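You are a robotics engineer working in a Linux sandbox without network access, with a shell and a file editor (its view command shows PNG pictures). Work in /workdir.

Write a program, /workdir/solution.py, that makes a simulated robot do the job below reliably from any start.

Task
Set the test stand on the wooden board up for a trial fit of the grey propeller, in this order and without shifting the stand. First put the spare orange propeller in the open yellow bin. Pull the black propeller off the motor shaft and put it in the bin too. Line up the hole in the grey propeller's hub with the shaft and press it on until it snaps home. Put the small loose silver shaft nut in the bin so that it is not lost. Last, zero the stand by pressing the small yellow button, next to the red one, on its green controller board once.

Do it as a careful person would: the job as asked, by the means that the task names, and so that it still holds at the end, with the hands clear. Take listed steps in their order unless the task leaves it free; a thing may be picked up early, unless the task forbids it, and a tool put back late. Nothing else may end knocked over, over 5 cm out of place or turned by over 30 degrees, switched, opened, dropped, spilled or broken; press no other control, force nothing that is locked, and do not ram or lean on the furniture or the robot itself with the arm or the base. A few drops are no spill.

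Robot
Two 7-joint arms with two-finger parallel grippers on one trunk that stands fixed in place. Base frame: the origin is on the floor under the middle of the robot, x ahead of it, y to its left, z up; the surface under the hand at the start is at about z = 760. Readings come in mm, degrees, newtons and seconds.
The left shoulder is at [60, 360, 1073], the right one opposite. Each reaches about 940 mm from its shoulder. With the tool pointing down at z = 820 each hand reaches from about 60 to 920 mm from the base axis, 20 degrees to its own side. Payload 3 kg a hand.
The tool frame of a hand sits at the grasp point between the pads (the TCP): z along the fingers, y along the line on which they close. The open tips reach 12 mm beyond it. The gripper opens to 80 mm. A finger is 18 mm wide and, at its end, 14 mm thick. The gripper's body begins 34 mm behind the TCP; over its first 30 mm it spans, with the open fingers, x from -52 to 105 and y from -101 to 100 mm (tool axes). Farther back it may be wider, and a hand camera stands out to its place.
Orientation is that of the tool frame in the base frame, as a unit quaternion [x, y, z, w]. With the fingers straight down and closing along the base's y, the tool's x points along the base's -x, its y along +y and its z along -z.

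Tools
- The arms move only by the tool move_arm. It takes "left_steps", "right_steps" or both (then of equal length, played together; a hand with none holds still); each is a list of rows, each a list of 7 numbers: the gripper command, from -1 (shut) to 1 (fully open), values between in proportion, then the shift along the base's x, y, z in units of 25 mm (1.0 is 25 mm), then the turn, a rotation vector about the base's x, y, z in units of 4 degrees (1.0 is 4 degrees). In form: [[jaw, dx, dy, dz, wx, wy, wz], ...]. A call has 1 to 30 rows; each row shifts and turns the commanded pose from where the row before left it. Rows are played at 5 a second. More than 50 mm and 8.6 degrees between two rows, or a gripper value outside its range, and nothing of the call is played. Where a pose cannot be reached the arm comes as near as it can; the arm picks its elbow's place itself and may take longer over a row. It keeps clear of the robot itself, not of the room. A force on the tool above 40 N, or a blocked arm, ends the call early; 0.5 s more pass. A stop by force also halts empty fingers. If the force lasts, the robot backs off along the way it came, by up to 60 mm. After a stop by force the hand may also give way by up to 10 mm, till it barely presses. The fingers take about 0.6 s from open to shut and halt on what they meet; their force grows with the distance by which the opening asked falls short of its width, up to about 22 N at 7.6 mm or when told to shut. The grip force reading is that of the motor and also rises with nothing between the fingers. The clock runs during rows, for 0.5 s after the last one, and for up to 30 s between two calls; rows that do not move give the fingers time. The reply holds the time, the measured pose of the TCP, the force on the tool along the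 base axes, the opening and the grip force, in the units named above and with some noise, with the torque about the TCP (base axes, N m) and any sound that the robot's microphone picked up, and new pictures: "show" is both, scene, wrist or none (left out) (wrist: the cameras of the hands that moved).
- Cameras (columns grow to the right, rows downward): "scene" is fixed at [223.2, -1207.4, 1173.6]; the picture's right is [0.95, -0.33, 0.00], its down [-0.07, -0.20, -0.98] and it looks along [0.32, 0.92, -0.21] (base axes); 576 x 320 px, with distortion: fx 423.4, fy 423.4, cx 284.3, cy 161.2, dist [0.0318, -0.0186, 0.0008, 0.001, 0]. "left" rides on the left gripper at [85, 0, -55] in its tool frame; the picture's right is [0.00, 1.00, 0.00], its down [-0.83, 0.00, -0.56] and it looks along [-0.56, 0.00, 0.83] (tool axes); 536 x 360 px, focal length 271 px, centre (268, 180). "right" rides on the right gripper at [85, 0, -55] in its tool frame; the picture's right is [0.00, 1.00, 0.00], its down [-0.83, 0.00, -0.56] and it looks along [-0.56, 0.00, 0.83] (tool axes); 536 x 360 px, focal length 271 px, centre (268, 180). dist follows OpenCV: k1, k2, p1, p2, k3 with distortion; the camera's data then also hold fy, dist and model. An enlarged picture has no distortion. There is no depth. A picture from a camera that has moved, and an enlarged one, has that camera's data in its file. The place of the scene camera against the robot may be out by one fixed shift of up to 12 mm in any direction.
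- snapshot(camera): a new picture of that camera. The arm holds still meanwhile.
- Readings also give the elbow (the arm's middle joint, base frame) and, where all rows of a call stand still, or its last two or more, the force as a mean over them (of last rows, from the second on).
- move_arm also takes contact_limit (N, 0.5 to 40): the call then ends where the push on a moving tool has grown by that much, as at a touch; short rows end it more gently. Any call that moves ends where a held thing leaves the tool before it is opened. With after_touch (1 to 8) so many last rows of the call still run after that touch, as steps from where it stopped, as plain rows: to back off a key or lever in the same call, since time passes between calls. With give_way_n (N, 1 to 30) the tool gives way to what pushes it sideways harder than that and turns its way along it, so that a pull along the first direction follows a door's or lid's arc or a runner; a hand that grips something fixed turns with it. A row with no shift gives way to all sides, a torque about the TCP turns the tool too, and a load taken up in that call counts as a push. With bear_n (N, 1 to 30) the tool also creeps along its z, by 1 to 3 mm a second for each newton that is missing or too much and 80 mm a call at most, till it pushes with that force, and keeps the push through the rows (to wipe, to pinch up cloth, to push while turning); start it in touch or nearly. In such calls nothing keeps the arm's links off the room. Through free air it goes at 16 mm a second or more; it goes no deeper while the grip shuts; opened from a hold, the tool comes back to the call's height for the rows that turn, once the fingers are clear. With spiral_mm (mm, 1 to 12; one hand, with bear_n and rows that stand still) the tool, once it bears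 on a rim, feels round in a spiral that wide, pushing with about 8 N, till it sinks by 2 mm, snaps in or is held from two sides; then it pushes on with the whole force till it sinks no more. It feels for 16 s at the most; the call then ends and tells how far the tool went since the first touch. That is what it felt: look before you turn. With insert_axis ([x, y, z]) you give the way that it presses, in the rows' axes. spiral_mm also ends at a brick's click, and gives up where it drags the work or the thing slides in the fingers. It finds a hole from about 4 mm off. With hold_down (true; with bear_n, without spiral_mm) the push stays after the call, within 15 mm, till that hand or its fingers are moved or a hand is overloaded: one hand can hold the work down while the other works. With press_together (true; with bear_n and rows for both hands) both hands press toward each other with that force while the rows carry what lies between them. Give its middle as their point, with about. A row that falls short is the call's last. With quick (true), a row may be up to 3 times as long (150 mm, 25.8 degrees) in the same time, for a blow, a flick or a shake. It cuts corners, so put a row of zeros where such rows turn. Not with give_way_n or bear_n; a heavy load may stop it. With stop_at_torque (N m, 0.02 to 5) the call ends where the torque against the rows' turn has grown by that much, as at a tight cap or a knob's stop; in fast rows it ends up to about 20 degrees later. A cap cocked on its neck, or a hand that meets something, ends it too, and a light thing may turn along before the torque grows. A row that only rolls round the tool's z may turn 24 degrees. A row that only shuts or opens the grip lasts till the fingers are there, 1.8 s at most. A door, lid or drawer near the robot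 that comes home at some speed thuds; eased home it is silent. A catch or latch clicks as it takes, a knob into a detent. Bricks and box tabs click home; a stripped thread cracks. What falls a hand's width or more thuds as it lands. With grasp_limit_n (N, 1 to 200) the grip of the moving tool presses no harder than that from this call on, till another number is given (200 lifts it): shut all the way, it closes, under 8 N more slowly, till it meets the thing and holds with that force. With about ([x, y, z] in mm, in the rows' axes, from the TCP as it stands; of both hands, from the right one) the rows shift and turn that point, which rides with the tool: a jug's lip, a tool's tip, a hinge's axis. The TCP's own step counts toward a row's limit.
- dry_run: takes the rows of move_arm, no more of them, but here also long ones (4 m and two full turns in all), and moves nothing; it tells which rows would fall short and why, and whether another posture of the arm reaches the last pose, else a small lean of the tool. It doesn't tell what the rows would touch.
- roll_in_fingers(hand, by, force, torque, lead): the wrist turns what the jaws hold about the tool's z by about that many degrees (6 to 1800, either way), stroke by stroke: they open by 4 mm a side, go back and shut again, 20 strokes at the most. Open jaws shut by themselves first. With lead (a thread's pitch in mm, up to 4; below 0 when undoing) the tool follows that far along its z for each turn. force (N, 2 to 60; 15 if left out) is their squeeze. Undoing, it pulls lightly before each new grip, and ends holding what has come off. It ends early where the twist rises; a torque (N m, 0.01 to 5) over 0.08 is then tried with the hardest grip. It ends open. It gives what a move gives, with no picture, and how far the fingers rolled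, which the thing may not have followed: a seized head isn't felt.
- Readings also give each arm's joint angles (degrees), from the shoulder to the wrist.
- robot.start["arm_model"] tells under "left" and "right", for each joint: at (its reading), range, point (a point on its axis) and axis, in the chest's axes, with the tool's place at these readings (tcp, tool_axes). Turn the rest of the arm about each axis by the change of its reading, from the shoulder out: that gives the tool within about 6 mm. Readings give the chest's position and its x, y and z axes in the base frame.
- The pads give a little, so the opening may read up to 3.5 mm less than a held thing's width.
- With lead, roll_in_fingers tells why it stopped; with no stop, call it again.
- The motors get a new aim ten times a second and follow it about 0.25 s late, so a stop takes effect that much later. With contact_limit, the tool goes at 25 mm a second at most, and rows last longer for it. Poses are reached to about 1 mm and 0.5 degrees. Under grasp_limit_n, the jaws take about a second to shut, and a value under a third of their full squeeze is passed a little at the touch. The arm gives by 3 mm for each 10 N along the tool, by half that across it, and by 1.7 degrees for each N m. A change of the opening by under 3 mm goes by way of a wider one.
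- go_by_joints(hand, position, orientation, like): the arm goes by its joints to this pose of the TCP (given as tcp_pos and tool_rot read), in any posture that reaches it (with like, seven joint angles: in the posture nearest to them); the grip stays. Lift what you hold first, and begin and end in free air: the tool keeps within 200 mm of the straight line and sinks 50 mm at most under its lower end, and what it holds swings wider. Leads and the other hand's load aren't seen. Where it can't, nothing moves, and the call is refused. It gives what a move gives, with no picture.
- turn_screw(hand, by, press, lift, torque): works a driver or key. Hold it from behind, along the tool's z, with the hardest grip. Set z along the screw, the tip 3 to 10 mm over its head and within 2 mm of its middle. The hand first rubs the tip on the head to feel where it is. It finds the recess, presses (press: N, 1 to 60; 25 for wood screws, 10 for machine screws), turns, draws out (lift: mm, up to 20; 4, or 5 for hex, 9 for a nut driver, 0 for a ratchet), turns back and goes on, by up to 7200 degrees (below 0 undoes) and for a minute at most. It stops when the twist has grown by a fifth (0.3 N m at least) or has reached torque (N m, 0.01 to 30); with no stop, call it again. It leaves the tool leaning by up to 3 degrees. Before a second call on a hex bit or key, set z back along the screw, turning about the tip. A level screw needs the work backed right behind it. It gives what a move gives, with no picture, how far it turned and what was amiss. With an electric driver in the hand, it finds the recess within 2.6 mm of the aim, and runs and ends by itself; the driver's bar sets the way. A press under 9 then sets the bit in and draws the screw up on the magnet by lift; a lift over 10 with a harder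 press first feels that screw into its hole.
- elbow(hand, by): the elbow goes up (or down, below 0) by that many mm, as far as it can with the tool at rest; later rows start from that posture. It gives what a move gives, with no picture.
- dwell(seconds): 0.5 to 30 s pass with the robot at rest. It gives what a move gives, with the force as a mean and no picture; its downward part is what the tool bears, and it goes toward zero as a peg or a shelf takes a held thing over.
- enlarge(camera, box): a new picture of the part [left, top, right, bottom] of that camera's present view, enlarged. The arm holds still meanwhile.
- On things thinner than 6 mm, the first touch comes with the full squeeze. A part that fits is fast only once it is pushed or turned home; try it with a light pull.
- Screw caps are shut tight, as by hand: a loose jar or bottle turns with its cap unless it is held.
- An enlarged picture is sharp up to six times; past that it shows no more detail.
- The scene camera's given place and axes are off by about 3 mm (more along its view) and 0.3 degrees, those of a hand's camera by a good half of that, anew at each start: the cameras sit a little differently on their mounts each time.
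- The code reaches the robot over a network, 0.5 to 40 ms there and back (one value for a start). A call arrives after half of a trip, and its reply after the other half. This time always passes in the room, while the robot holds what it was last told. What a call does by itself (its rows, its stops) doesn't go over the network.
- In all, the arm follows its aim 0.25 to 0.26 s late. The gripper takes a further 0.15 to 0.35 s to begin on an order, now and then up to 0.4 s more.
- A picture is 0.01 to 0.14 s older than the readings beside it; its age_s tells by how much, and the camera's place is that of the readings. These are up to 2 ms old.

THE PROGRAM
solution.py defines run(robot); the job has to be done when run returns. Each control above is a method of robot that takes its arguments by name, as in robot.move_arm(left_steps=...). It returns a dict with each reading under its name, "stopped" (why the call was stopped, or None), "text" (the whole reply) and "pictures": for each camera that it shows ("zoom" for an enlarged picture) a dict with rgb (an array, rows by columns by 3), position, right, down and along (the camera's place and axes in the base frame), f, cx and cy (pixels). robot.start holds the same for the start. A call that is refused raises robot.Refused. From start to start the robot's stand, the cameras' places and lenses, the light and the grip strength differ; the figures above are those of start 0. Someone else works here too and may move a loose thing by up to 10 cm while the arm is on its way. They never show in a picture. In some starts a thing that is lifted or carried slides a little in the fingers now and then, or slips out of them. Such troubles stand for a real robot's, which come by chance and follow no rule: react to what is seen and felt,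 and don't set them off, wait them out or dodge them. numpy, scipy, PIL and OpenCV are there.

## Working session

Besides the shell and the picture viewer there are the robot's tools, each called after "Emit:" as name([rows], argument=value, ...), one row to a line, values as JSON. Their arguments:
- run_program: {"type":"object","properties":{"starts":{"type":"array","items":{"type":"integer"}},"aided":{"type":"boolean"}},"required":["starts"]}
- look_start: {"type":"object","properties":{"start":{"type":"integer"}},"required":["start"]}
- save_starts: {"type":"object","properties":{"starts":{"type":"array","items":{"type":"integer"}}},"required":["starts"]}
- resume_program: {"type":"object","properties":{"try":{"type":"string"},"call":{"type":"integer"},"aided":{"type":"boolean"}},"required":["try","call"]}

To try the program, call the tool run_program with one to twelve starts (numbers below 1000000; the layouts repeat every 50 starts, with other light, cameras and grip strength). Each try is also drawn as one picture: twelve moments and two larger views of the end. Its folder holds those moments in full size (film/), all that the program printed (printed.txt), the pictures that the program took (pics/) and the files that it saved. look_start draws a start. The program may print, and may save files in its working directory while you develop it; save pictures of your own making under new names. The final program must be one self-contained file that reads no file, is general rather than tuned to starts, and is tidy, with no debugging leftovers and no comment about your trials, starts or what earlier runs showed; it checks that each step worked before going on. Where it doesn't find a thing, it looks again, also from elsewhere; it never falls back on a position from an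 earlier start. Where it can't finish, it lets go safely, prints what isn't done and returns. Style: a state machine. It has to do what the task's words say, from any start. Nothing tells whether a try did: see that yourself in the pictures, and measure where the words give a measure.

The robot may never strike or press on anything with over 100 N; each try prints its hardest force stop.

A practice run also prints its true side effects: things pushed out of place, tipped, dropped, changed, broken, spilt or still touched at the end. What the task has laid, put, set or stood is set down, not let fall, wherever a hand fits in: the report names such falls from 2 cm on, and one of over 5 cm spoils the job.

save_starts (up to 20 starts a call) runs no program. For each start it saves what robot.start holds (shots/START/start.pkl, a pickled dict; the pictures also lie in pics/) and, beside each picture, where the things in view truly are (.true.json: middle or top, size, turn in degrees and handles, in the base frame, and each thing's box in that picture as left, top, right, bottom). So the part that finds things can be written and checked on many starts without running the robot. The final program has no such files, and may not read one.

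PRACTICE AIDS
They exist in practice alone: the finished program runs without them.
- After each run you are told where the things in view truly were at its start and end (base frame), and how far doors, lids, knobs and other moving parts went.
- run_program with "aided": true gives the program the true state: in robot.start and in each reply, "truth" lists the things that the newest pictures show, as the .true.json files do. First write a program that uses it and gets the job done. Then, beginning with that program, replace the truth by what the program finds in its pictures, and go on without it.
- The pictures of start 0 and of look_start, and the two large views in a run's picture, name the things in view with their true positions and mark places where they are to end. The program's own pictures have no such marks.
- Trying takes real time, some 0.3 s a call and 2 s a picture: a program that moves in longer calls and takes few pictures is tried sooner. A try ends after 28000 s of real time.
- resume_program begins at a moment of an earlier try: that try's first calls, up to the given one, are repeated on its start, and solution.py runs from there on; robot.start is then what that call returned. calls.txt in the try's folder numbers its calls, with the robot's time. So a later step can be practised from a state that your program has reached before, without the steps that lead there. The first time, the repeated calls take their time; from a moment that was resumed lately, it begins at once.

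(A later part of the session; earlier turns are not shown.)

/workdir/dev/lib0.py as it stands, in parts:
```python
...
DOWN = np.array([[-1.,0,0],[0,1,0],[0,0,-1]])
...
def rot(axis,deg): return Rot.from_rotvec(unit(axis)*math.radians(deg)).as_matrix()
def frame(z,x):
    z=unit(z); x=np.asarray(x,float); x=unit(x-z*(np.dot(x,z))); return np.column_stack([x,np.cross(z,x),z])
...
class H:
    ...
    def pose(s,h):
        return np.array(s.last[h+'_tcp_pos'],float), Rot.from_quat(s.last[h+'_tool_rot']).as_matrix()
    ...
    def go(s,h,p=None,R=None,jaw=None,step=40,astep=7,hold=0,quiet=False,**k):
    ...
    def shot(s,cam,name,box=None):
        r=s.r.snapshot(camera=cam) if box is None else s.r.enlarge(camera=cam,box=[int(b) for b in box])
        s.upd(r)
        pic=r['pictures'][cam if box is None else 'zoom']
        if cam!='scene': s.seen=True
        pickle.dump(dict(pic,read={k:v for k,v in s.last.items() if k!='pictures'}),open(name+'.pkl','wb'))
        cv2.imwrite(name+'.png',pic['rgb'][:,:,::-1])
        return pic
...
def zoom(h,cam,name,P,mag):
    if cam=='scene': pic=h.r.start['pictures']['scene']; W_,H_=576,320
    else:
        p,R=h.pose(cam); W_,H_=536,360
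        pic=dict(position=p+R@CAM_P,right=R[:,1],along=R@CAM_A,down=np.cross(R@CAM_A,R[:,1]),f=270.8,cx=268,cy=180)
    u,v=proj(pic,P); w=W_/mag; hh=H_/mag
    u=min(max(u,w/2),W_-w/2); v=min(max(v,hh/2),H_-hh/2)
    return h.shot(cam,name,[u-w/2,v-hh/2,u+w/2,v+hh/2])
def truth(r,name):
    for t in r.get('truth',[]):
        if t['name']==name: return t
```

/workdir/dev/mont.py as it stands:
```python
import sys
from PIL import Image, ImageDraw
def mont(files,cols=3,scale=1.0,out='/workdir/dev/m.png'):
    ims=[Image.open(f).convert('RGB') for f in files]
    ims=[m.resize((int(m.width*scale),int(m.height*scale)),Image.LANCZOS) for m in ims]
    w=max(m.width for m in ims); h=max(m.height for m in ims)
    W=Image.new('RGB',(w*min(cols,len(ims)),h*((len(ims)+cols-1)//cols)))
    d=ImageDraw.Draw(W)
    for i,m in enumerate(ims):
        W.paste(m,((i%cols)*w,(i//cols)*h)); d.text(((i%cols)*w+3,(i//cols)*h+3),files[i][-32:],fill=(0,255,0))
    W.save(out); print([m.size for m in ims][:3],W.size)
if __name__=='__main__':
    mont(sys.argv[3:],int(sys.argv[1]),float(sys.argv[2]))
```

Emit:
run_program(starts=[0], aided=true)

```text
start 0: the program ran to its end; ended at 54 s after 52 calls; force stops 0; side effects: prop orange was dropped, not set down; orange propeller was let fall 8 cm into its place; picture: runs/007_start0/film.png
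truly, at the start (base frame, mm): orange propeller middle [550.0, -270.0, 765.0], turned -90.0 degrees; parts bin middle [550.0, 180.0, 822.0], turned -90.0 degrees; motor bell middle [827.0, -113.0, 874.0], turned to 0.0 degrees (shut 0.0, open 360.0); black propeller middle [811.0, -97.0, 874.0], turned -134.0 degrees; spinner nut middle [643.0, -170.0, 765.0], turned -90.0 degrees; grey propeller middle [580.0, -50.0, 765.0], turned 0.0 degrees; pliers middle [785.0, 217.0, 768.0], turned -8.0 degrees; marker pen middle [460.0, -450.0, 769.0], turned -90.0 degrees
truly, at the end (base frame, mm): orange propeller middle [564.0, 177.0, 772.0], turned -173.0 degrees; parts bin middle [550.0, 180.0, 822.0], turned -90.0 degrees; motor bell middle [827.0, -113.0, 874.0], turned to 0.0 degrees (shut 0.0, open 360.0); black propeller middle [811.0, -97.0, 874.0], turned -134.0 degrees; pliers middle [785.0, 217.0, 768.0], turned -8.0 degrees; grey propeller middle [580.0, -50.0, 765.0], turned 0.0 degrees; plug adapter middle [781.0, 347.0, 764.0], turned -75.0 degrees
truly, parts that move: motor bell turns from 0 (shut) to 360 (open) degrees: 0 at the start, 0 to 0 on the way, 0 at the end
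 F [0.2, -0.9, -0.5] w 32.2 0.2 J [ 17   7  -6 138   1  35 -80] stop  
go right [ 550.  -268.   902.4] err [-0.4  1.2  0.8] 0.41 F [-0.5, 0.3, 0.4] w 32.2 0.0 J [ 17   7  -6 138   1  35 -80] stop  
go right [ 550.  -267.6  902.4] err [-0.2  0.7 -0.6] 0.41 F [0.1, 0.2, 0.2] w 32.2 0.1 J [ 17   7  -6 138   1  35 -80] stop  
go right [ 550.  -268.6  785.4] err [ 1.2  0.6 -0.9] 0.15 F [0.3, -0.7, -0.2] w 32.2 0.0 J [ 32  29 -15 128 -34  39 -42] stop  
go right [ 550.  -268.6  769.4] err [-0.3 -0.1  5.5] 0.15 F [0.0, 0.0, -1.5] w 32.2 0.1 J [ 32  30 -15 128 -34  38 -41] stop stopped in row 7 (right hand): the force on the tool changed by as much as was asked; the commanded pose now lies on the row's line, as far along as the tool got stopped in row 7 (right hand): the force on the tool changed by as much as was asked; the commanded pose now lies on the row's line, as far along as the tool got
go right [ 549.7 -268.7  775.9] err [0.1 0.6 0.9] 0.15 F [-0.1, -0.6, 0.7] w 32.2 0.1 J [ 32  30 -15 128 -34  38 -41] stop  
go right [ 549.7 -268.7  775.9] err [0.1 0.6 0.8] 0.15 F [-0.3, -0.1, 0.4] w 13.4 22.0 J [ 32  30 -15 128 -34  38 -41] stop  
go right [ 550. -270. 1000.] err [ 1.8 -2.5  4. ] 0.2 F [-0.1, 0.2, -0.6] w 13.4 21.8 J [ 32   2 -13 127 -31  65 -54] stop  
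go right [ 540.  180. 1000.] err [-0.8 -1.4  1.1] 0.51 F [0.2, 0.9, -1.3] w 13.4 22.1 J [ 62  27 -12  98 -28  40  72] stop  
go right [540. 180. 890.] err [ 1.6  1.3 -1. ] 0.36 F [0.7, -0.8, 0.1] w 13.4 22.0 J [ 63  38 -14  99 -32  29  79] stop  
go right [540. 180. 850.] err [-1.   0.7 12.4] 0.36 F [0.5, -0.6, 0.5] w 13.4 22.3 J [ 63  40 -14  99 -32  27  81] stop stopped in row 16 (right hand): the force on the tool changed by as much as was asked; the commanded pose now lies on the row's line, as far along as the tool got stopped in row 16 (right hand): the force on the tool changed by as much as was asked; the commanded pose now lies on the row's line, as far along as the tool got
{'name': 'orange propeller', 'centre': [548.0, 181.0, 855.0], 'size': [178.0, 21.0, 10.0], 'yaw': 180.0, 'tilt': 60, 'foot_top_z': [776.0, 934.0]}
go right [539.  180.7 862.4] err [0. 0. 0.] 0.0 F [-0.6, 0.3, 0.0] w 28.6 0.0 J [ 63  40 -14  99 -32  27  81] stop  
go right [ 550.  180. 1000.] err [ 2.2 -1.6 -1. ] 0.41 F [0.0, -0.4, -0.6] w 28.6 0.0 J [44 37  5 76 -3 67 49] stop  
{'name': 'orange propeller', 'centre': [564.0, 177.0, 772.0], 'size': [178.0, 21.0, 10.0], 'yaw': -173.0, 'tilt': 65, 'foot_top_z': [760.0, 784.0]}
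```

```bash
cd /workdir/runs/007_start0; grep -v "^\[{" printed.txt | cut -c1-90 | head -36; python3 ../../dev/mont.py 3 1 binA.png binB.png binC.png o2b.png s0.png o4.png
```

```text
go right [ 450. -350. 1100.] err [-2.4 -1.6 -0.7] 0.23 F [0.2, 1.0, -0.1] w 80.0 0.1 J [  
go left [ 589.4  180.  1006.7] err [ 0.3 -0.1 -0.3] 0.33 F [0.4, 0.2, -0.3] w 80.2 0.0 J [
go left [479.4 180.  991.7] err [-1.   0.7  0.9] 0.17 F [-0.4, 0.7, 0.1] w 80.2 0.0 J [ 14
go left [652.  180.  998.1] err [ 0.6 -1.5  0.3] 0.36 F [-0.7, 0.1, -0.2] w 80.2 0.1 J [13
go left [ 450.  420. 1150.] err [1.2 0.3 1.5] 0.34 F [0.3, -0.9, -0.6] w 80.2 0.2 J [  2 -
go right [ 550. -270.  900.] err [0.8 0.3 0.1] 0.3 F [0.4, 0.3, -0.3] w 32.2 0.1 J [ 17   
go right [ 550. -270.  900.] err [0.6 0.1 0. ] 0.41 F [-0.2, 1.1, 0.6] w 32.2 0.0 J [ 17  
go right [ 550. -270.  900.] err [0.6 0.1 0. ] 0.41 F [0.3, 0.1, -0.1] w 32.2 0.0 J [ 17  
go right [ 550. -270.  900.] err [0.6 0.1 0. ] 0.41 F [-0.4, 0.5, 0.3] w 32.2 0.0 J [ 17  
go right [ 550.4 -270.   900. ] err [0.2 0.1 0. ] 0.41 F [0.0, 0.0, -0.5] w 32.2 0.1 J [ 1
go right [ 550.8 -270.   900. ] err [-0.3 -0.6  0.9] 0.41 F [0.5, 0.2, 0.7] w 32.2 0.0 J [
go right [ 551.2 -270.   900. ] err [ 0.1 -0.2  0.3] 0.41 F [-0.1, 0.3, 0.7] w 32.2 0.0 J 
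go right [ 551.6 -270.   900. ] err [ 0.9  0.3 -0.5] 0.41 F [-0.6, 0.3, -0.7] w 32.2 0.0 J
go right [ 552. -270.  900.] err [-0.1  0.   0.2] 0.41 F [-0.2, -0.6, 0.2] w 32.2 0.0 J [ 
go right [ 552.4 -270.   900. ] err [-0.5  0.   0.2] 0.41 F [0.1, -0.5, 0.2] w 32.2 0.1 J 
go right [ 552. -270.  900.] err [-0.8  0.6  0. ] 0.41 F [-0.2, -0.1, 0.1] w 32.2 0.0 J [ 
go right [ 551.6 -270.   900. ] err [-0.7 -0.7  0.1] 0.41 F [-0.1, -0.3, -0.1] w 32.2 0.1 
go right [ 551.2 -270.   900. ] err [0.  0.3 0. ] 0.41 F [0.7, 0.9, -0.4] w 32.2 0.0 J [ 1
go right [ 550.8 -270.   900. ] err [ 0.3  0.2 -0.2] 0.41 F [-0.6, 0.0, -0.4] w 32.2 0.0 J
go right [ 550.4 -270.   900. ] err [ 0.7  0.3 -0.1] 0.41 F [1.1, -0.3, -1.1] w 32.2 0.1 J
go right [ 550. -270.  900.] err [0.  0.7 0. ] 0.41 F [0.8, 0.2, -0.1] w 32.2 0.2 J [ 17  
go right [ 550.  -270.   900.4] err [-0.2 -0.5  1. ] 0.41 F [-0.1, -0.2, 0.4] w 32.2 0.1 J
go right [ 550.  -270.   900.8] err [-0.2 -0.3  1.3] 0.41 F [0.5, 0.1, 0.4] w 32.2 0.1 J [
go right [ 550.  -270.   901.2] err [ 0.8 -0.7  1. ] 0.41 F [0.8, -0.2, -0.3] w 32.2 0.1 J
go right [ 550.  -270.   901.6] err [ 0.7 -0.7  0.4] 0.41 F [0.7, -0.3, -0.2] w 32.2 0.0 J
go right [ 550. -270.  902.] err [ 0.   0.6 -0.1] 0.41 F [0.1, -0.1, 0.3] w 32.2 0.1 J [ 1
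go right [ 550.  -270.   902.4] err [1.1 0.3 0.7] 0.41 F [-0.3, -0.7, -0.4] w 32.2 0.1 J [
go right [ 550.  -269.6  902.4] err [ 0.9 -0.1  0.6] 0.41 F [-0.4, -0.3, 1.2] w 32.2 0.1 J
go right [ 550.  -269.2  902.4] err [ 1.  -0.5  0.6] 0.41 F [0.4, -0.7, 0.6] w 32.2 0.0 J 
go right [ 550.  -268.8  902.4] err [0.2 0.4 0.6] 0.41 F [-0.2, 1.1, -0.8] w 32.2 0.0 J [ 
go right [ 550.  -268.4  902.4] err [-0.7  0.6  0.5] 0.41 F [0.2, -0.9, -0.5] w 32.2 0.2 J
go right [ 550.  -268.   902.4] err [-0.4  1.2  0.8] 0.41 F [-0.5, 0.3, 0.4] w 32.2 0.0 J 
go right [ 550.  -267.6  902.4] err [-0.2  0.7 -0.6] 0.41 F [0.1, 0.2, 0.2] w 32.2 0.1 J [
go right [ 550.  -268.6  785.4] err [ 1.2  0.6 -0.9] 0.15 F [0.3, -0.7, -0.2] w 32.2 0.0 J
go right [ 550.  -268.6  769.4] err [-0.3 -0.1  5.5] 0.15 F [0.0, 0.0, -1.5] w 32.2 0.1 J 
go right [ 549.7 -268.7  775.9] err [0.1 0.6 0.9] 0.15 F [-0.1, -0.6, 0.7] w 32.2 0.1 J [ 
[(536, 360), (536, 360), (536, 360)] (1728, 720)
```

View /workdir/dev/m.png

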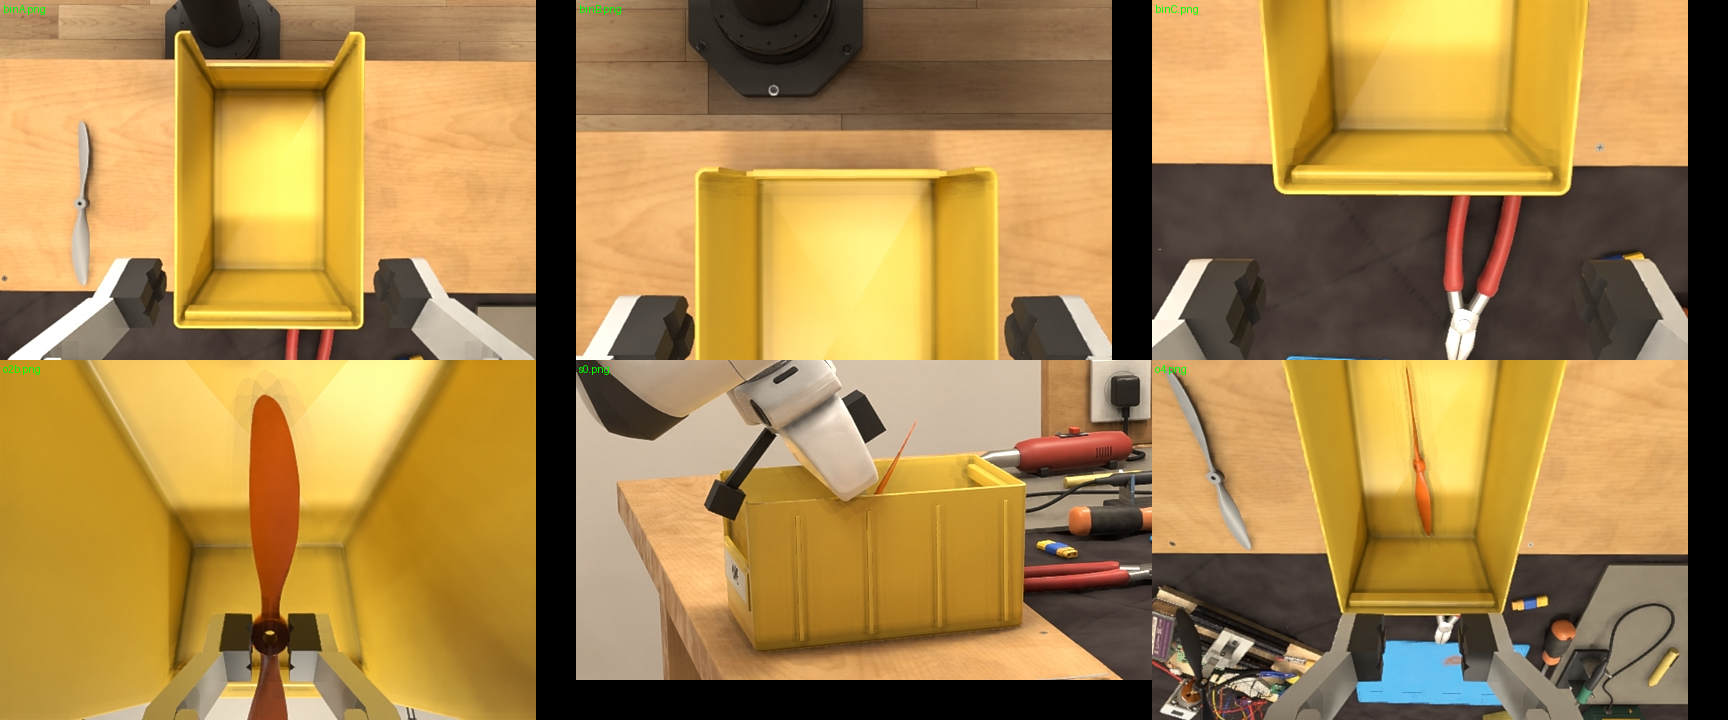

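```bash
cd /workdir; cat > dev/binopt.py <<'E'
import numpy as np, sys, math
from scipy.spatial.transform import Rotation as Rot
from scipy.optimize import minimize
np.set_printoptions(precision=1,suppress=True,linewidth=200)
def seg(a,b,d=5):
    a=np.array(a,float);b=np.array(b,float);n=max(2,int(np.linalg.norm(b-a)/d)+1)
    return a+(b-a)*np.linspace(0,1,n)[:,None]
def hexa(lo,hi,d=5):
    # lo, hi: lists of 4 corners
    P=[]
    for i in range(4):
        P+=[seg(lo[i],lo[(i+1)%4],d),seg(hi[i],hi[(i+1)%4],d),seg(lo[i],hi[i],d)]
    return np.vstack(P)
def rect(x0,x1,y0,y1,z): return [(x0,y0,z),(x1,y0,z),(x1,y1,z),(x0,y1,z)]
def hand(w):
    P=[]
    for s in(1,-1):
        P.append(hexa(rect(-9,9,s*w/2,s*(w/2+13.5),12),rect(-9,9,s*w/2,s*(w/2+13.5),-6)))
        P.append(hexa(rect(-9,9,s*(w/2+7),s*(w/2+13.5),-6),rect(-10.5,10.5,s*(w/2+10),s*(w/2+24),-23)))
        P.append(hexa(rect(-10.5,10.5,s*(w/2+10),s*(w/2+24),-23),rect(-10.5,10.5,s*(w/2+10),s*(w/2+24),-34)))
    P.append(hexa(rect(-16,16,-100,100,-34),rect(-22,22,-103,101,-100),3))
    for sx in(1,-1):
        P.append(seg((sx*20,0,-36),(sx*32,0,-95)))
    P.append(hexa(rect(-52,-28,-18,18,-44),rect(-52,-28,-18,18,-81),4))
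    c=[(107.4,-68.7),(89.4,-48.4),(70.9,-62.7),(87.7,-82.4)]
    P.append(hexa([(x,-14,z) for x,z in c],[(x,14,z) for x,z in c],3))
    P.append(hexa(rect(74,78,-5,5,-63),rect(22,26,-5,5,-84),3))
    for a in np.arange(0,360,15):
        P.append(seg((45*math.cos(math.radians(a)),45*math.sin(math.radians(a)),-107),(45*math.cos(math.radians(a)),45*math.sin(math.radians(a)),-220),4))
    P.append(hexa(rect(-22,22,-90,90,-112),rect(-22,22,-90,90,-145),4))
    return np.vstack(P)
# bin frame: s along (front -117.5 .. back 117.5), t across, z up from table
BOX=[((-117.5,117.5),(70.5,76),(0,125)),((-117.5,117.5),(-76,-70.5),(0,125)),((113,117.5),(-76,76),(0,125)),((-117.5,-112),(-76,76),(0,70)),
     ((-117.5,-112),(61,76),(0,125)),((-117.5,-112),(-76,-61),(0,125)),((104,117.5),(-76,76),(105,117)),((-900,900),(-900,900),(-100,3))]
BC=np.array([[(a+b)/2 for a,b in B] for B in BOX]);BH=np.array([[(b-a)/2 for a,b in B] for B in BOX])
def sdf(P):
    q=np.abs(P[:,None,:]-BC)-BH
    return (np.linalg.norm(np.maximum(q,0),axis=2)+np.minimum(q.max(2),0))
def prop(L,r,th,side):
    d=np.array([math.cos(math.radians(th)),0,math.sin(math.radians(th))])*side
    n=np.array([-math.sin(math.radians(th)),0,math.cos(math.radians(th))])
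    g=np.array([-3*np.sign(th)*min(1,abs(th)/20),0,8.])
    c=g+d*r
    s=np.linspace(-L/2,L/2,41); wid=9*np.sqrt(np.clip(1-(2*s/L)**8,0,1))
    P=np.vstack([c+s[:,None]*d+wid[:,None]*np.array([0,k,0])+n*2*j for k in(-1,1) for j in(-1,1)])
    return P,c
def solve(kind,L,r,clear,seed,side=1,N=60):
    rng=np.random.default_rng(seed); H=hand(24); out=[]
    def parts(x):
        R=Rot.from_rotvec(x[3:6]/100).as_matrix()@R0
        if kind=='nut': O=np.array([[0,0,7.]]); c=O[0]
        else: O,c=prop(L,r,x[6],side)
        return R,H@R.T+x[:3],O@R.T+x[:3],R@c+x[:3]
    def cons(x):
        R,h,o,c=parts(x); s=sdf(h).min(0)-clear; so=sdf(o); so=so.min(0)-np.array([clear]*7+[0])
        return np.concatenate([s,so,[68-np.abs(o[:,1]).max()+30*(o[:,2].max()>130),112-abs(c[0]),65-abs(c[1])]])
    for k in range(N):
        R0=Rot.from_euler('z',rng.uniform(0,360),degrees=True).as_matrix()@Rot.from_rotvec(rng.normal(0,.3,3)).as_matrix()@np.diag([-1,1,-1])
        x=np.array([rng.uniform(-80,80),rng.uniform(-30,30),150,0,0,0,rng.uniform(-30,30)])
        # small trust steps so that thin walls are not jumped
        for it in range(40):
            b=[(v-5,v+5) for v in x[:3]]+[(v-4,v+4) for v in x[3:6]]+[(max(-33,x[6]-4),min(33,x[6]+4))]
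            res=minimize(lambda x:parts(x)[3][2],x,method='SLSQP',bounds=b,constraints=[{'type':'ineq','fun':cons}],options={'maxiter':5})
            if np.abs(res.x-x).max()<.05: break
            x=res.x
        if cons(x).min()>-.5:
            R,h,o,c=parts(x); out.append((c[2],x[:3],R,x[6],o[:,2].min(),o[:,2].max()))
    out.sort(key=lambda t:t[0])
    for o in out[:6]:
        R=o[2]; print(kind,L,r,'com h %.1f'%o[0],'tcp',o[1],'x',(R[:,0]*100),'y',R[:,1]*100,'z',R[:,2]*100,'th %.0f lo %.0f hi %.0f'%o[3:],flush=True)
if __name__=='__main__':
    a=sys.argv
    solve(a[1],float(a[2]),float(a[3]),float(a[4]),0,int(a[5]),int(a[6]))
E
export OMP_NUM_THREADS=1; (timeout 550 python3 dev/binopt.py nut 0 0 4 1 40 > dev/o1.txt &  timeout 550 python3 dev/binopt.py prop 178 0 4 1 40 > dev/o2.txt; wait); cat dev/o1.txt dev/o2.txt
```

```text
nut 0.0 0.0 com h 31.9 tcp [-9.6 48.5 37.7] x [-12.8  81.2  56.9] y [98.9 14.4  1.7] z [ -6.8  56.5 -82.2] th 4 lo 32 hi 32
nut 0.0 0.0 com h 33.7 tcp [15.3 37.9 39.5] x [22.7 80.2 55.3] y [ 94.1 -32.7   8.8] z [ 25.1  50.1 -82.8] th -24 lo 34 hi 34
nut 0.0 0.0 com h 34.0 tcp [-16.1  52.4  39.8] x [ 7.6 84.6 52.8] y [ 99.   -0.1 -14.1] z [-11.9  53.3 -83.8] th 30 lo 34 hi 34
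nut 0.0 0.0 com h 34.2 tcp [  5.2 -51.6  40.1] x [ -9.2 -85.3  51.4] y [-99.    2.5 -13.5] z [ 10.2 -52.2 -84.7] th 12 lo 34 hi 34
nut 0.0 0.0 com h 34.4 tcp [-31.9  52.2  40.2] x [ 7.7 84.7 52.6] y [ 98.7   1.1 -16.3] z [-14.4  53.2 -83.4] th 2 lo 34 hi 34
nut 0.0 0.0 com h 34.6 tcp [-18.6  44.5  40.5] x [-6.7 84.4 53.3] y [ 98.   15.6 -12.4] z [-18.7  51.4 -83.7] th 2 lo 35 hi 35
prop 178.0 0.0 com h 58.4 tcp [-74.  -13.5  65.9] x [ 48.1 -87.5  -5.6] y [-84.2 -44.3 -30.8] z [ 24.4  19.5 -95. ] th 33 lo 7 hi 110
prop 178.0 0.0 com h 59.9 tcp [-58.4  -3.7  67.3] x [37.8 91.1 16.5] y [ 91.8 -39.2   5.8] z [ 11.8  13.  -98.5] th -29 lo 3 hi 117
prop 178.0 0.0 com h 60.0 tcp [ 7.8 -3.7 67.4] x [38.7 90.7 16.9] y [ 91.  -40.5   8.8] z [ 14.8  12.  -98.2] th -29 lo 3 hi 117
prop 178.0 0.0 com h 61.4 tcp [50.7 -2.7 68.1] x [46.7 85.9 20.9] y [ 79.7 -51.2  32.1] z [ 38.3   1.7 -92.4] th -30 lo 3 hi 120
prop 178.0 0.0 com h 61.9 tcp [49.1  4.  69.3] x [31.5 94.9 -0.9] y [ 88.8 -29.1  35.6] z [ 33.5 -12.  -93.4] th 33 lo 14 hi 109
prop 178.0 0.0 com h 62.1 tcp [-27.6   7.5  69.5] x [ 32.8  93.9 -10. ] y [ 92.5 -29.8  23.5] z [ 19.1 -17.  -96.7] th 33 lo 6 hi 118
```

```bash
cd /workdir; export OMP_NUM_THREADS=1; ( (timeout 280 python3 dev/binopt.py prop 178 70 4 1 40;  timeout 280 python3 dev/binopt.py prop 178 70 4 -1 40) > dev/o1.txt &  (timeout 280 python3 dev/binopt.py prop 215 88 4 1 40; timeout 280 python3 dev/binopt.py prop 215 88 4 -1 40) > dev/o2.txt; wait); cat dev/o1.txt dev/o2.txt
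```

```text
prop 178.0 70.0 com h 39.3 tcp [-85.1  34.1  73.4] x [ 78.2 -56.3 -26.6] y [-62.3 -69.9 -35.2] z [  1.2  44.1 -89.8] th 8 lo 3 hi 76
prop 178.0 70.0 com h 39.3 tcp [-85.1 -34.1  73.4] x [ 78.2  56.3 -26.8] y [ 62.4 -69.9  35.1] z [  1.  -44.1 -89.7] th 8 lo 3 hi 76
prop 178.0 70.0 com h 42.4 tcp [-29.5 -38.   79.3] x [67.8 72.9 -9.4] y [ 71.1 -61.9  33.5] z [ 18.6 -29.4 -93.7] th 21 lo 3 hi 82
prop 178.0 70.0 com h 42.9 tcp [-27.   40.1  80. ] x [ 69.7 -69.9 -15.8] y [-70.7 -63.5 -31.2] z [ 11.8  33.  -93.7] th 17 lo 3 hi 83
prop 178.0 70.0 com h 43.0 tcp [-39.1 -40.   80.3] x [ 69.3  70.5 -15. ] y [ 71.  -63.2  31.1] z [ 12.4 -32.2 -93.9] th 18 lo 3 hi 83
prop 178.0 70.0 com h 43.3 tcp [-26.9 -40.   80.8] x [ 69.2  69.6 -19.3] y [ 71.8 -63.6  28.1] z [  7.3 -33.3 -94. ] th 15 lo 3 hi 84
prop 178.0 70.0 com h 36.4 tcp [-78.3  13.3  68.4] x [-75.   66.2   1. ] y [62.  69.6 36.3] z [ 23.3  27.8 -93.2] th -22 lo 3 hi 70
prop 178.0 70.0 com h 36.9 tcp [-8.6 42.7 68.3] x [-58.6  77.5  23.8] y [77.8 45.6 43.2] z [ 22.6  43.8 -87. ] th -8 lo 3 hi 71
prop 178.0 70.0 com h 36.9 tcp [-9.  42.6 68.4] x [-58.7  77.3  24. ] y [77.9 45.7 43. ] z [ 22.3  43.9 -87. ] th -8 lo 3 hi 71
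prop 178.0 70.0 com h 37.1 tcp [-10.7 -41.4  68.9] x [-59.4 -76.9  23.5] y [-77.6  47.2 -41.8] z [ 21.1 -43.1 -87.8] th -8 lo 3 hi 71
prop 178.0 70.0 com h 37.6 tcp [-8.8 42.3 69.9] x [59.2 76.2 26.3] y [ 78.6 -47.2 -39.9] z [-17.9  44.3 -87.8] th -7 lo 3 hi 72
prop 178.0 70.0 com h 39.0 tcp [-11.3  40.   72.8] x [-58.8  78.1  20.9] y [78.7 49.4 36.8] z [ 18.4  38.1 -90.6] th -11 lo 3 hi 75
prop 215.0 88.0 com h 38.6 tcp [-85.8  29.1  73.2] x [ 82.4 -54.9 -14.2] y [-55.9 -74.4 -36.7] z [  9.6  38.2 -91.9] th 11 lo 3 hi 74
prop 215.0 88.0 com h 38.6 tcp [-85.8 -30.4  73.2] x [ 81.   54.3 -22.1] y [ 58.6 -73.2  34.9] z [  2.8 -41.2 -91.1] th 6 lo 3 hi 74
prop 215.0 88.0 com h 47.8 tcp [-58.9 -31.5  90.9] x [84.  54.1 -2.6] y [ 54.1 -83.5   9.6] z [  3.   -9.5 -99.5] th 22 lo 3 hi 93
prop 215.0 88.0 com h 50.0 tcp [-61.6   7.6  95. ] x [ 93.7 -35.   -0. ] y [-35.  -93.7   0. ] z [  -0.    0. -100.] th 25 lo 3 hi 97
prop 215.0 88.0 com h 50.0 tcp [-59.6  18.5  95. ] x [ 96.2 -27.4   0. ] y [-27.4 -96.2  -0. ] z [   0.   -0. -100.] th 25 lo 3 hi 97
prop 215.0 88.0 com h 50.0 tcp [75.5 23.4 95. ] x [-90.9 -41.8  -0. ] y [-41.8  90.9  -0. ] z [   0.   -0. -100.] th 25 lo 3 hi 97
prop 215.0 88.0 com h 37.9 tcp [-80.8  20.4  72.1] x [-79.4  60.6  -4.3] y [54.4 74.1 39.4] z [ 27.1  28.9 -91.8] th -22 lo 3 hi 73
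prop 215.0 88.0 com h 50.0 tcp [-88.1   4.1  95.1] x [-94.3  33.   -3.8] y [33.  94.4  0.8] z [  3.8  -0.5 -99.9] th -27 lo 3 hi 97
prop 215.0 88.0 com h 50.0 tcp [64.7 29.8 95. ] x [88.3 47.  -0. ] y [ 47.  -88.3   0. ] z [  -0.   -0. -100.] th -25 lo 3 hi 97
prop 215.0 88.0 com h 76.6 tcp [-28.2  -2.5  96.9] x [ 97.2 -22.7   5.2] y [-22.7 -97.4  -1.2] z [  5.3   0.  -99.9] th -5 lo 60 hi 94
prop 215.0 88.0 com h 76.6 tcp [-27.1   7.1  96.3] x [ 98.5 -16.6   4.4] y [-16.6 -98.6  -0.7] z [  4.5  -0.1 -99.9] th -5 lo 60 hi 93
prop 215.0 88.0 com h 76.7 tcp [-28.4  12.4  96.1] x [ 96.8 -24.5  -5.7] y [-24.5 -97.   -0.2] z [ -5.5   1.6 -99.8] th -11 lo 61 hi 93
```

```bash
cd /workdir; cat > dev/e5.py <<'E'
def run(robot):
    h=H(robot)
    h.go('left',[450,420,1150],DOWN)
    th=30
    R=rot([0,0,1],90)@rot([0,1,0],th)@DOWN   # camera toward -y
    G=np.array([-5.,0,9.]); P=np.array([550,-270+70,765.])-R@G
    h.go('right',P+[0,0,80],R,jaw=-0.1)
    h.go('right',P+[0,0,10],R,hold=1)
    zoom(h,'right','o0z',h.pose('right')[0],1.5)
    h.go('right',P+[0,0,-4],R,step=2,contact_limit=3)
    h.go('right',h.cmd['right'][0]+[0,0,1.0],R,hold=1)
    h.go('right',jaw=-1,hold=3)
    zoom(h,'right','o1z',h.pose('right')[0],3)
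    h.go('right',[550,-200,1000])
    h.shot('right','o1')
    print(truth(h.last,'orange propeller'))
    R=DOWN
    h.go('right',[615,180,1000],R,hold=1)
    h.shot('right','o2')
    h.go('right',[615,180,885],step=15,hold=1)
    h.go('right',[615,180,840],step=2,contact_limit=2)
    h.go('right',h.cmd['right'][0]+[0,0,2.0],R,hold=1)
    h.shot('right','o2b'); zoom(h,'scene','s0',[550,180,850],4)
    print(truth(h.last,'orange propeller'))
    h.go('right',jaw=-0.2,hold=4)
    h.go('right',[600,180,1000],DOWN)
    h.shot('right','o4')
    print(truth(h.last,'orange propeller'))
    # nut
    R=DOWN
    h.go('right',[643,-170,900],R,jaw=-0.2)
    h.go('right',[643,-170,783],R,hold=1)
    h.go('right',[643,-170,768],R,step=2,contact_limit=3)
    h.go('right',h.cmd['right'][0]+[0,0,1.0],R,hold=1)
    h.go('right',jaw=-1,hold=3)
    zoom(h,'right','n1z',h.pose('right')[0],3)
    h.go('right',[643,-170,1000])
    R=frame([0,-.53,-.85],[0,-1,0])
    h.go('right',[545,180-48,1000],R,hold=1)
    h.go('right',[545,180-48+60,900],R,hold=1)
    h.shot('right','n2')
    h.go('right',[545,180-48+30,850],R,step=5,contact_limit=2)
    h.go('right',[545,180-48,805],R,step=3,contact_limit=2)
    h.go('right',[545,180-48,785],R,step=2,contact_limit=2)
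    h.shot('right','n3'); zoom(h,'scene','s1',[550,180,850],4)
    print(truth(h.last,'spinner nut'))
    h.go('right',h.cmd['right'][0]+[0,0,1.0],R,hold=1)
    h.go('right',jaw=-0.5,hold=4)
    h.shot('right','n4')
    h.go('right',[545,180-48+30,850],R,step=5,contact_limit=3)
    h.go('right',[545,180-48+60,920],R,step=10)
    h.go('right',[600,180,1000],DOWN)
    h.shot('right','n5')
    print(truth(h.last,'spinner nut'))
E
cat dev/lib0.py dev/e5.py > solution.py
```

```text
(no output)
```

Emit:
run_program(starts=[0], aided=true)

```text
start 0: the program ran to its end; ended at 66 s after 42 calls; force stops 0; side effects: none; picture: runs/008_start0/film.png
truly, at the start (base frame, mm): orange propeller middle [550.0, -270.0, 765.0], turned -90.0 degrees; parts bin middle [550.0, 180.0, 822.0], turned -90.0 degrees; motor bell middle [827.0, -113.0, 874.0], turned to 0.0 degrees (shut 0.0, open 360.0); black propeller middle [811.0, -97.0, 874.0], turned -134.0 degrees; spinner nut middle [643.0, -170.0, 765.0], turned -90.0 degrees; grey propeller middle [580.0, -50.0, 765.0], turned 0.0 degrees; pliers middle [785.0, 217.0, 768.0], turned -8.0 degrees; marker pen middle [460.0, -450.0, 769.0], turned -90.0 degrees
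truly, at the end (base frame, mm): orange propeller middle [539.0, -273.0, 765.0], turned -97.0 degrees; parts bin middle [550.0, 180.0, 822.0], turned -90.0 degrees; motor bell middle [827.0, -113.0, 874.0], turned to 0.0 degrees (shut 0.0, open 360.0); black propeller middle [811.0, -97.0, 874.0], turned -134.0 degrees; spinner nut middle [546.0, 122.0, 769.0], turned 0.0 degrees; grey propeller middle [580.0, -50.0, 765.0], turned 0.0 degrees; pliers middle [785.0, 217.0, 768.0], turned -8.0 degrees; plug adapter middle [781.0, 347.0, 764.0], turned -75.0 degrees; sleeved power module middle [924.0, -38.0, 773.0], turned 161.0 degrees; cross screwdriver middle [920.0, 413.0, 775.0], turned 3.0 degrees
truly, parts that move: motor bell turns from 0 (shut) to 360 (open) degrees: 0 at the start, 0 to 0 on the way, 0 at the end
8   3 112  -4  30  21] stop  
go right [ 643.3 -169.6  773.3] err [-0.3  0.  -1. ] 0.36 F [-0.1, 0.4, -0.1] w 9.2 22.1 J [ 15  38   3 112  -4  30  21] stop  
go right [ 643. -170. 1000.] err [ 0.8 -2.8 -1.9] 0.34 F [0.1, 0.7, -0.4] w 9.2 22.6 J [ 14  15   4 110  -1  55  19] stop  
go right [ 545.  132. 1000.] err [ 0.9 -1.  -0.9] 0.2 F [-0.7, 0.6, -0.5] w 9.2 21.9 J [ 44  53  16  48 -31 107 -35] stop  
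go right [545. 192. 900.] err [ -1.5 -32.9  48. ] 0.3 F [0.6, 0.6, 0.3] w 9.2 22.1 J [ 51  69   9  26 -28 111 -38] stop  right hand out of reach, approached as far as the arm can: row 2 (row 2: the arm is stretched; short by 18.0 mm and 0.0 degrees)
go right [545. 162. 850.] err [1.  1.1 0.4] 0.24 F [0.7, -0.3, -0.2] w 9.2 21.9 J [ 53  72  -1  34 -18 100 -36] stop  
go right [545. 132. 805.] err [ 0.5  0.6 -0.4] 0.25 F [-0.9, 0.2, -0.3] w 9.2 21.5 J [ 51  64  -1  56 -19  86 -34] stop  
go right [545. 132. 785.] err [1.3 0.3 0.7] 0.3 F [0.4, 0.6, 0.8] w 9.2 21.8 J [ 51  66  -1  55 -19  85 -33] stop stopped in row 10 (right hand): the force on the tool changed by as much as was asked; the commanded pose now lies on the row's line, as far along as the tool got stopped in row 10 (right hand): the force on the tool changed by as much as was asked; the commanded pose now lies on the row's line, as far along as the tool got
{'name': 'spinner nut', 'centre': [546.0, 128.0, 779.0], 'size': [10.0, 10.0, 13.0], 'yaw': 0.0, 'tilt': 58, 'foot_top_z': [772.0, 787.0]}
go right [546.3 132.3 786.7] err [ 0.2 -0.1  0.2] 0.52 F [0.2, 1.1, 0.9] w 9.2 21.9 J [ 51  66  -1  56 -19  85 -33] stop  
go right [546.3 132.3 786.7] err [ 0.2 -0.1  0.2] 0.26 F [-0.4, 0.2, -0.9] w 20.3 0.1 J [ 51  66  -1  54 -19  86 -33] stop  
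go right [545. 162. 850.] err [-0.8 -0.8 -0.3] 0.26 F [0.2, -0.2, -0.6] w 20.3 0.0 J [ 53  70  -1  37 -18  98 -36] stop  
go right [545. 192. 920.] err [ -0.5 -24.8 -50.6] 0.48 F [-0.6, -0.1, -0.2] w 20.3 0.1 J [ 54  75  -2  26 -17 104 -38] stop  right hand out of reach, approached as far as the arm can: row 3 (row 3: the arm is stretched; short by 10.0 mm and 0.0 degrees)
go right [ 600.  180. 1000.] err [ -54.   -12.7 -122.7] 87.39 F [0.6, -0.2, -0.1] w 20.3 0.1 J [ 54  73  -7  28 -10 103 -33] stop  right hand out of reach, approached as far as the arm can: row 2 (row 2: the arm is stretched; short by 12.0 mm and 7.0 degrees)
{'name': 'spinner nut', 'centre': [546.0, 122.0, 769.0], 'size': [10.0, 10.0, 13.0], 'yaw': 0.0, 'tilt': 116, 'foot_top_z': [761.0, 776.0]}
```

```bash
cd /workdir/runs/008_start0; cut -c1-150 printed.txt | head -22; python3 ../../dev/mont.py 3 0.9 o0z.png o1z.png o1.png n1z.png n3.png s1.png
```

```text
go left [ 450.  420. 1150.] err [-1.5 -1.9 -3.6] 0.0 F [0.5, 0.3, 0.0] w 80.2 0.0 J [  5 -31 -12 137  -6  73  -3] stop  
go right [ 550.  -199.8  855.3] err [0.2 2.8 2.4] 0.41 F [0.2, 0.1, 0.6] w 36.2 0.0 J [ 17  22   9 123 -37  56 -38] stop  
go right [ 550.  -199.8  785.3] err [0.3 1.3 0.8] 0.22 F [-0.4, 0.1, -0.7] w 36.2 0.1 J [ 18  31   7 121 -42  50 -32] stop  
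go right [ 550.  -199.8  771.3] err [ 0.3 -0.8  3.7] 0.22 F [-0.1, -0.9, 0.2] w 36.2 0.0 J [ 18  32   7 121 -43  49 -32] stop stopped in row 7 (right 
go right [ 550.3 -200.6  776. ] err [-0.2  0.4  0.2] 0.36 F [0.3, 0.4, -0.3] w 36.2 0.1 J [ 18  32   7 121 -42  49 -32] stop  
go right [ 550.3 -200.6  776. ] err [-0.2  0.9  0.8] 0.36 F [-1.1, -0.8, 3.2] w 0.2 16.3 J [ 18  32   7 121 -42  49 -32] stop  
go right [ 550. -200. 1000.] err [-1.9  3.3  0. ] 0.36 F [-0.7, -0.5, 0.2] w 0.2 16.0 J [ 16   7  12 121 -29  70 -48] stop  
{'name': 'orange propeller', 'centre': [539.0, -273.0, 765.0], 'size': [178.0, 21.0, 10.0], 'yaw': -97.0, 'tilt': 2, 'foot_top_z': [759.0, 771.0]}
go right [ 615.  180. 1000.] err [-1.   0.1  0.5] 0.26 F [-1.1, -1.2, 0.5] w 0.2 15.7 J [39 49  9 55 -7 76 47] stop  
go right [615. 180. 885.] err [ 1.  -1.7  0.9] 0.26 F [0.2, 0.2, 0.1] w 0.2 15.6 J [39 55  9 62 -8 64 48] stop  
go right [615. 180. 840.] err [-1.  -0.1 10.7] 0.26 F [0.0, 0.7, 0.0] w 0.2 15.6 J [39 58  8 62 -8 61 48] stop stopped in row 19 (right hand): the for
go right [614.  179.9 852.7] err [-0.1 -1.   0.5] 0.26 F [0.6, -0.7, 1.2] w 0.2 15.9 J [39 57  8 63 -8 61 48] stop  
{'name': 'orange propeller', 'centre': [539.0, -273.0, 765.0], 'size': [178.0, 21.0, 10.0], 'yaw': -97.0, 'tilt': 2, 'foot_top_z': [759.0, 771.0]}
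go right [614.  179.9 852.7] err [-0.1 -0.9  0.6] 0.26 F [-0.6, 0.3, 0.2] w 32.1 0.0 J [39 57  8 63 -8 61 48] stop  
go right [ 600.  180. 1000.] err [ 3.5 -1.8  1.1] 0.26 F [-0.5, -1.1, -0.4] w 32.1 0.0 J [39 46  9 60 -7 74 47] stop  
{'name': 'orange propeller', 'centre': [539.0, -273.0, 765.0], 'size': [178.0, 21.0, 10.0], 'yaw': -97.0, 'tilt': 2, 'foot_top_z': [759.0, 771.0]}
go right [ 643. -170.  900.] err [ 2.  0. -4.] 0.26 F [0.8, 0.4, -0.1] w 32.1 0.1 J [ 14  24   4 113  -2  43  19] stop  
go right [ 643. -170.  783.] err [ 1.   0.3 -2.2] 0.26 F [-0.1, -0.1, 0.6] w 32.1 0.0 J [ 15  37   3 112  -4  31  20] stop  
go right [ 643. -170.  768.] err [0.3 0.4 4.3] 0.26 F [-0.4, 1.0, -0.6] w 32.1 0.0 J [ 15  38   3 111  -4  30  20] stop stopped in row 8 (right hand):
go right [ 643.3 -169.6  773.3] err [-0.3  0.2 -0.9] 0.36 F [0.7, 0.0, -0.7] w 32.1 0.1 J [ 15  38   3 112  -4  30  21] stop  
go right [ 643.3 -169.6  773.3] err [-0.3  0.  -1. ] 0.36 F [-0.1, 0.4, -0.1] w 9.2 22.1 J [ 15  38   3 112  -4  30  21] stop  
go right [ 643. -170. 1000.] err [ 0.8 -2.8 -1.9] 0.34 F [0.1, 0.7, -0.4] w 9.2 22.6 J [ 14  15   4 110  -1  55  19] stop  
[(482, 324), (482, 324), (482, 324)] (1554, 648)
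```

View /workdir/dev/m.png

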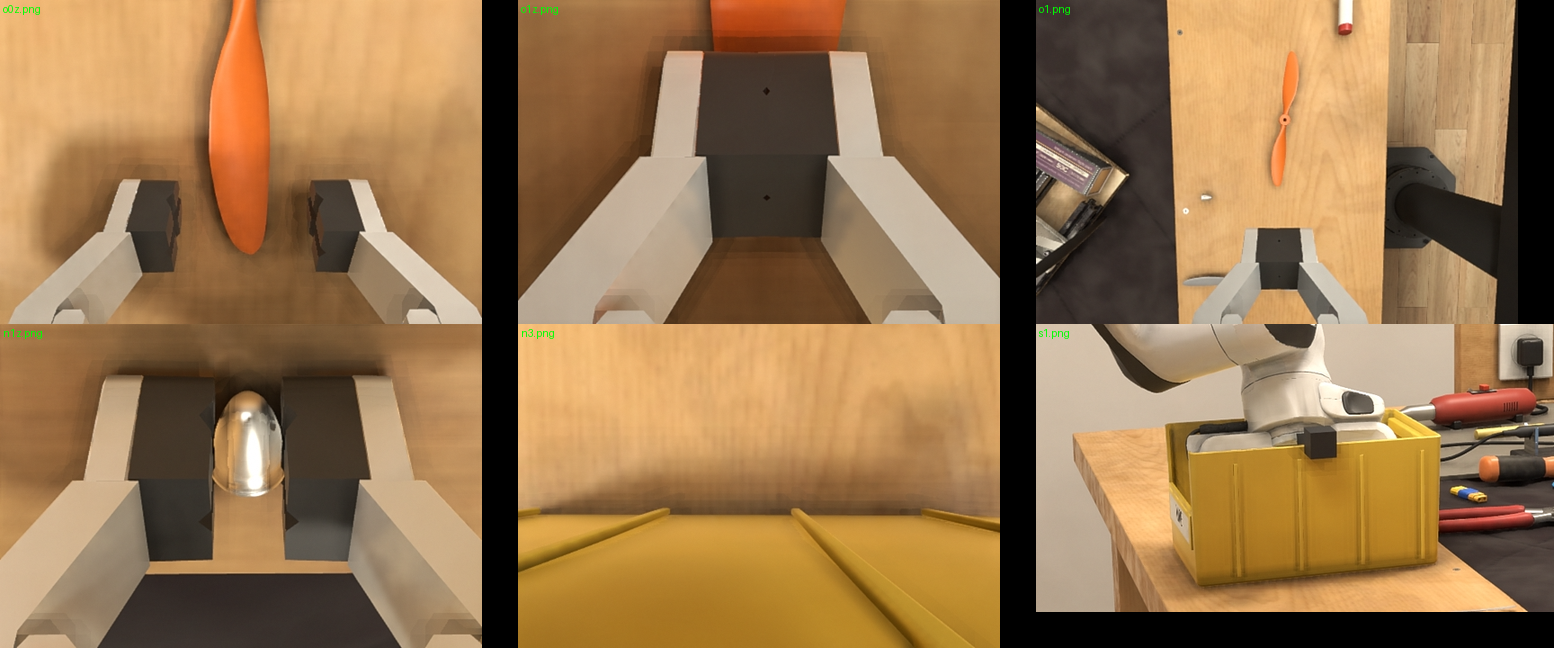

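```bash
cd /workdir; cat > dev/e6.py <<'E'
def run(robot):
    h=H(robot)
    h.go('left',[450,420,1150],DOWN)
    th=10
    R=rot([0,0,1],90)@rot([0,1,0],th)@DOWN   # camera toward -y
    G=np.array([-2.,0,9.]); P=np.array([550,-270+68,765.])-R@G
    h.go('right',P+[0,0,80],R,jaw=-0.1)
    h.go('right',P+[0,0,10],R,hold=1)
    h.go('right',P+[0,0,-4],R,step=2,contact_limit=3)
    h.go('right',h.cmd['right'][0]+[0,0,-1.0],R,hold=1)
    h.go('right',jaw=-1,hold=3)
    zoom(h,'right','o1z',h.pose('right')[0],2)
    h.go('right',[550,-200,1000])
    zoom(h,'right','o1',h.pose('right')[0],1.01)
    print(truth(h.last,'orange propeller'))
    R=rot([0,1,0],-22)@DOWN
    h.go('right',[615,200,1000],R,hold=1)
    h.shot('right','o2')
    h.go('right',[615,200,885],step=15,hold=1)
    h.go('right',[615,200,840],step=2,contact_limit=2)
    h.go('right',h.cmd['right'][0]+[0,0,1.0],R,hold=1)
    h.shot('right','o2b')
    print(truth(h.last,'orange propeller'))
    h.go('right',jaw=-0.2,hold=4)
    h.go('right',[600,180,1000],DOWN)
    h.shot('right','o4')
    print(truth(h.last,'orange propeller'))
    h.go('right',[450,-350,1100],DOWN)
    C=np.array([811.3,-97.3,874.]); a=np.array([math.cos(math.radians(136)),math.sin(math.radians(136)),0]); n=np.array([a[1],-a[0],0])
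    b=n*math.cos(math.radians(44))+np.array([0,0,1])*math.sin(math.radians(44))
    th=math.radians(35)
    R=frame(-a*math.cos(th)-b*math.sin(th),-b)
    G=np.array([-3.,0,8.])
    P=C+1.5*a-R@G
    h.go('left',[600,200,1100],rot([0,0,1],-44)@DOWN,jaw=-0.2)
    h.go('left',P+50*a+[0,0,80],R)
    h.go('left',P+40*a,R,hold=2)
    h.go('left',P,R,step=8,hold=2,contact_limit=3)
    h.go('left',jaw=-1,hold=4)
    h.go('left',P+a*30,step=3,hold=1)
    h.go('left',P+a*50+[0,0,150])
    R=rot([0,1,0],-36)@DOWN
    h.go('left',[490,165,1030],R,hold=1)
    h.go('left',[480,165,900],R,step=15,hold=1)
    h.go('left',[480,165,850],R,step=2,contact_limit=1.5)
    h.shot('left','k2');zoom(h,'scene','s1',[550,180,850],4)
    print(truth(h.last,'black propeller'))
    h.go('left',jaw=-0.2,hold=4)
    h.go('left',[600,180,1000],DOWN)
    h.shot('left','k4')
    print(truth(h.last,'black propeller'))
E
cat dev/lib0.py dev/e6.py > solution.py
```

```text
(no output)
```

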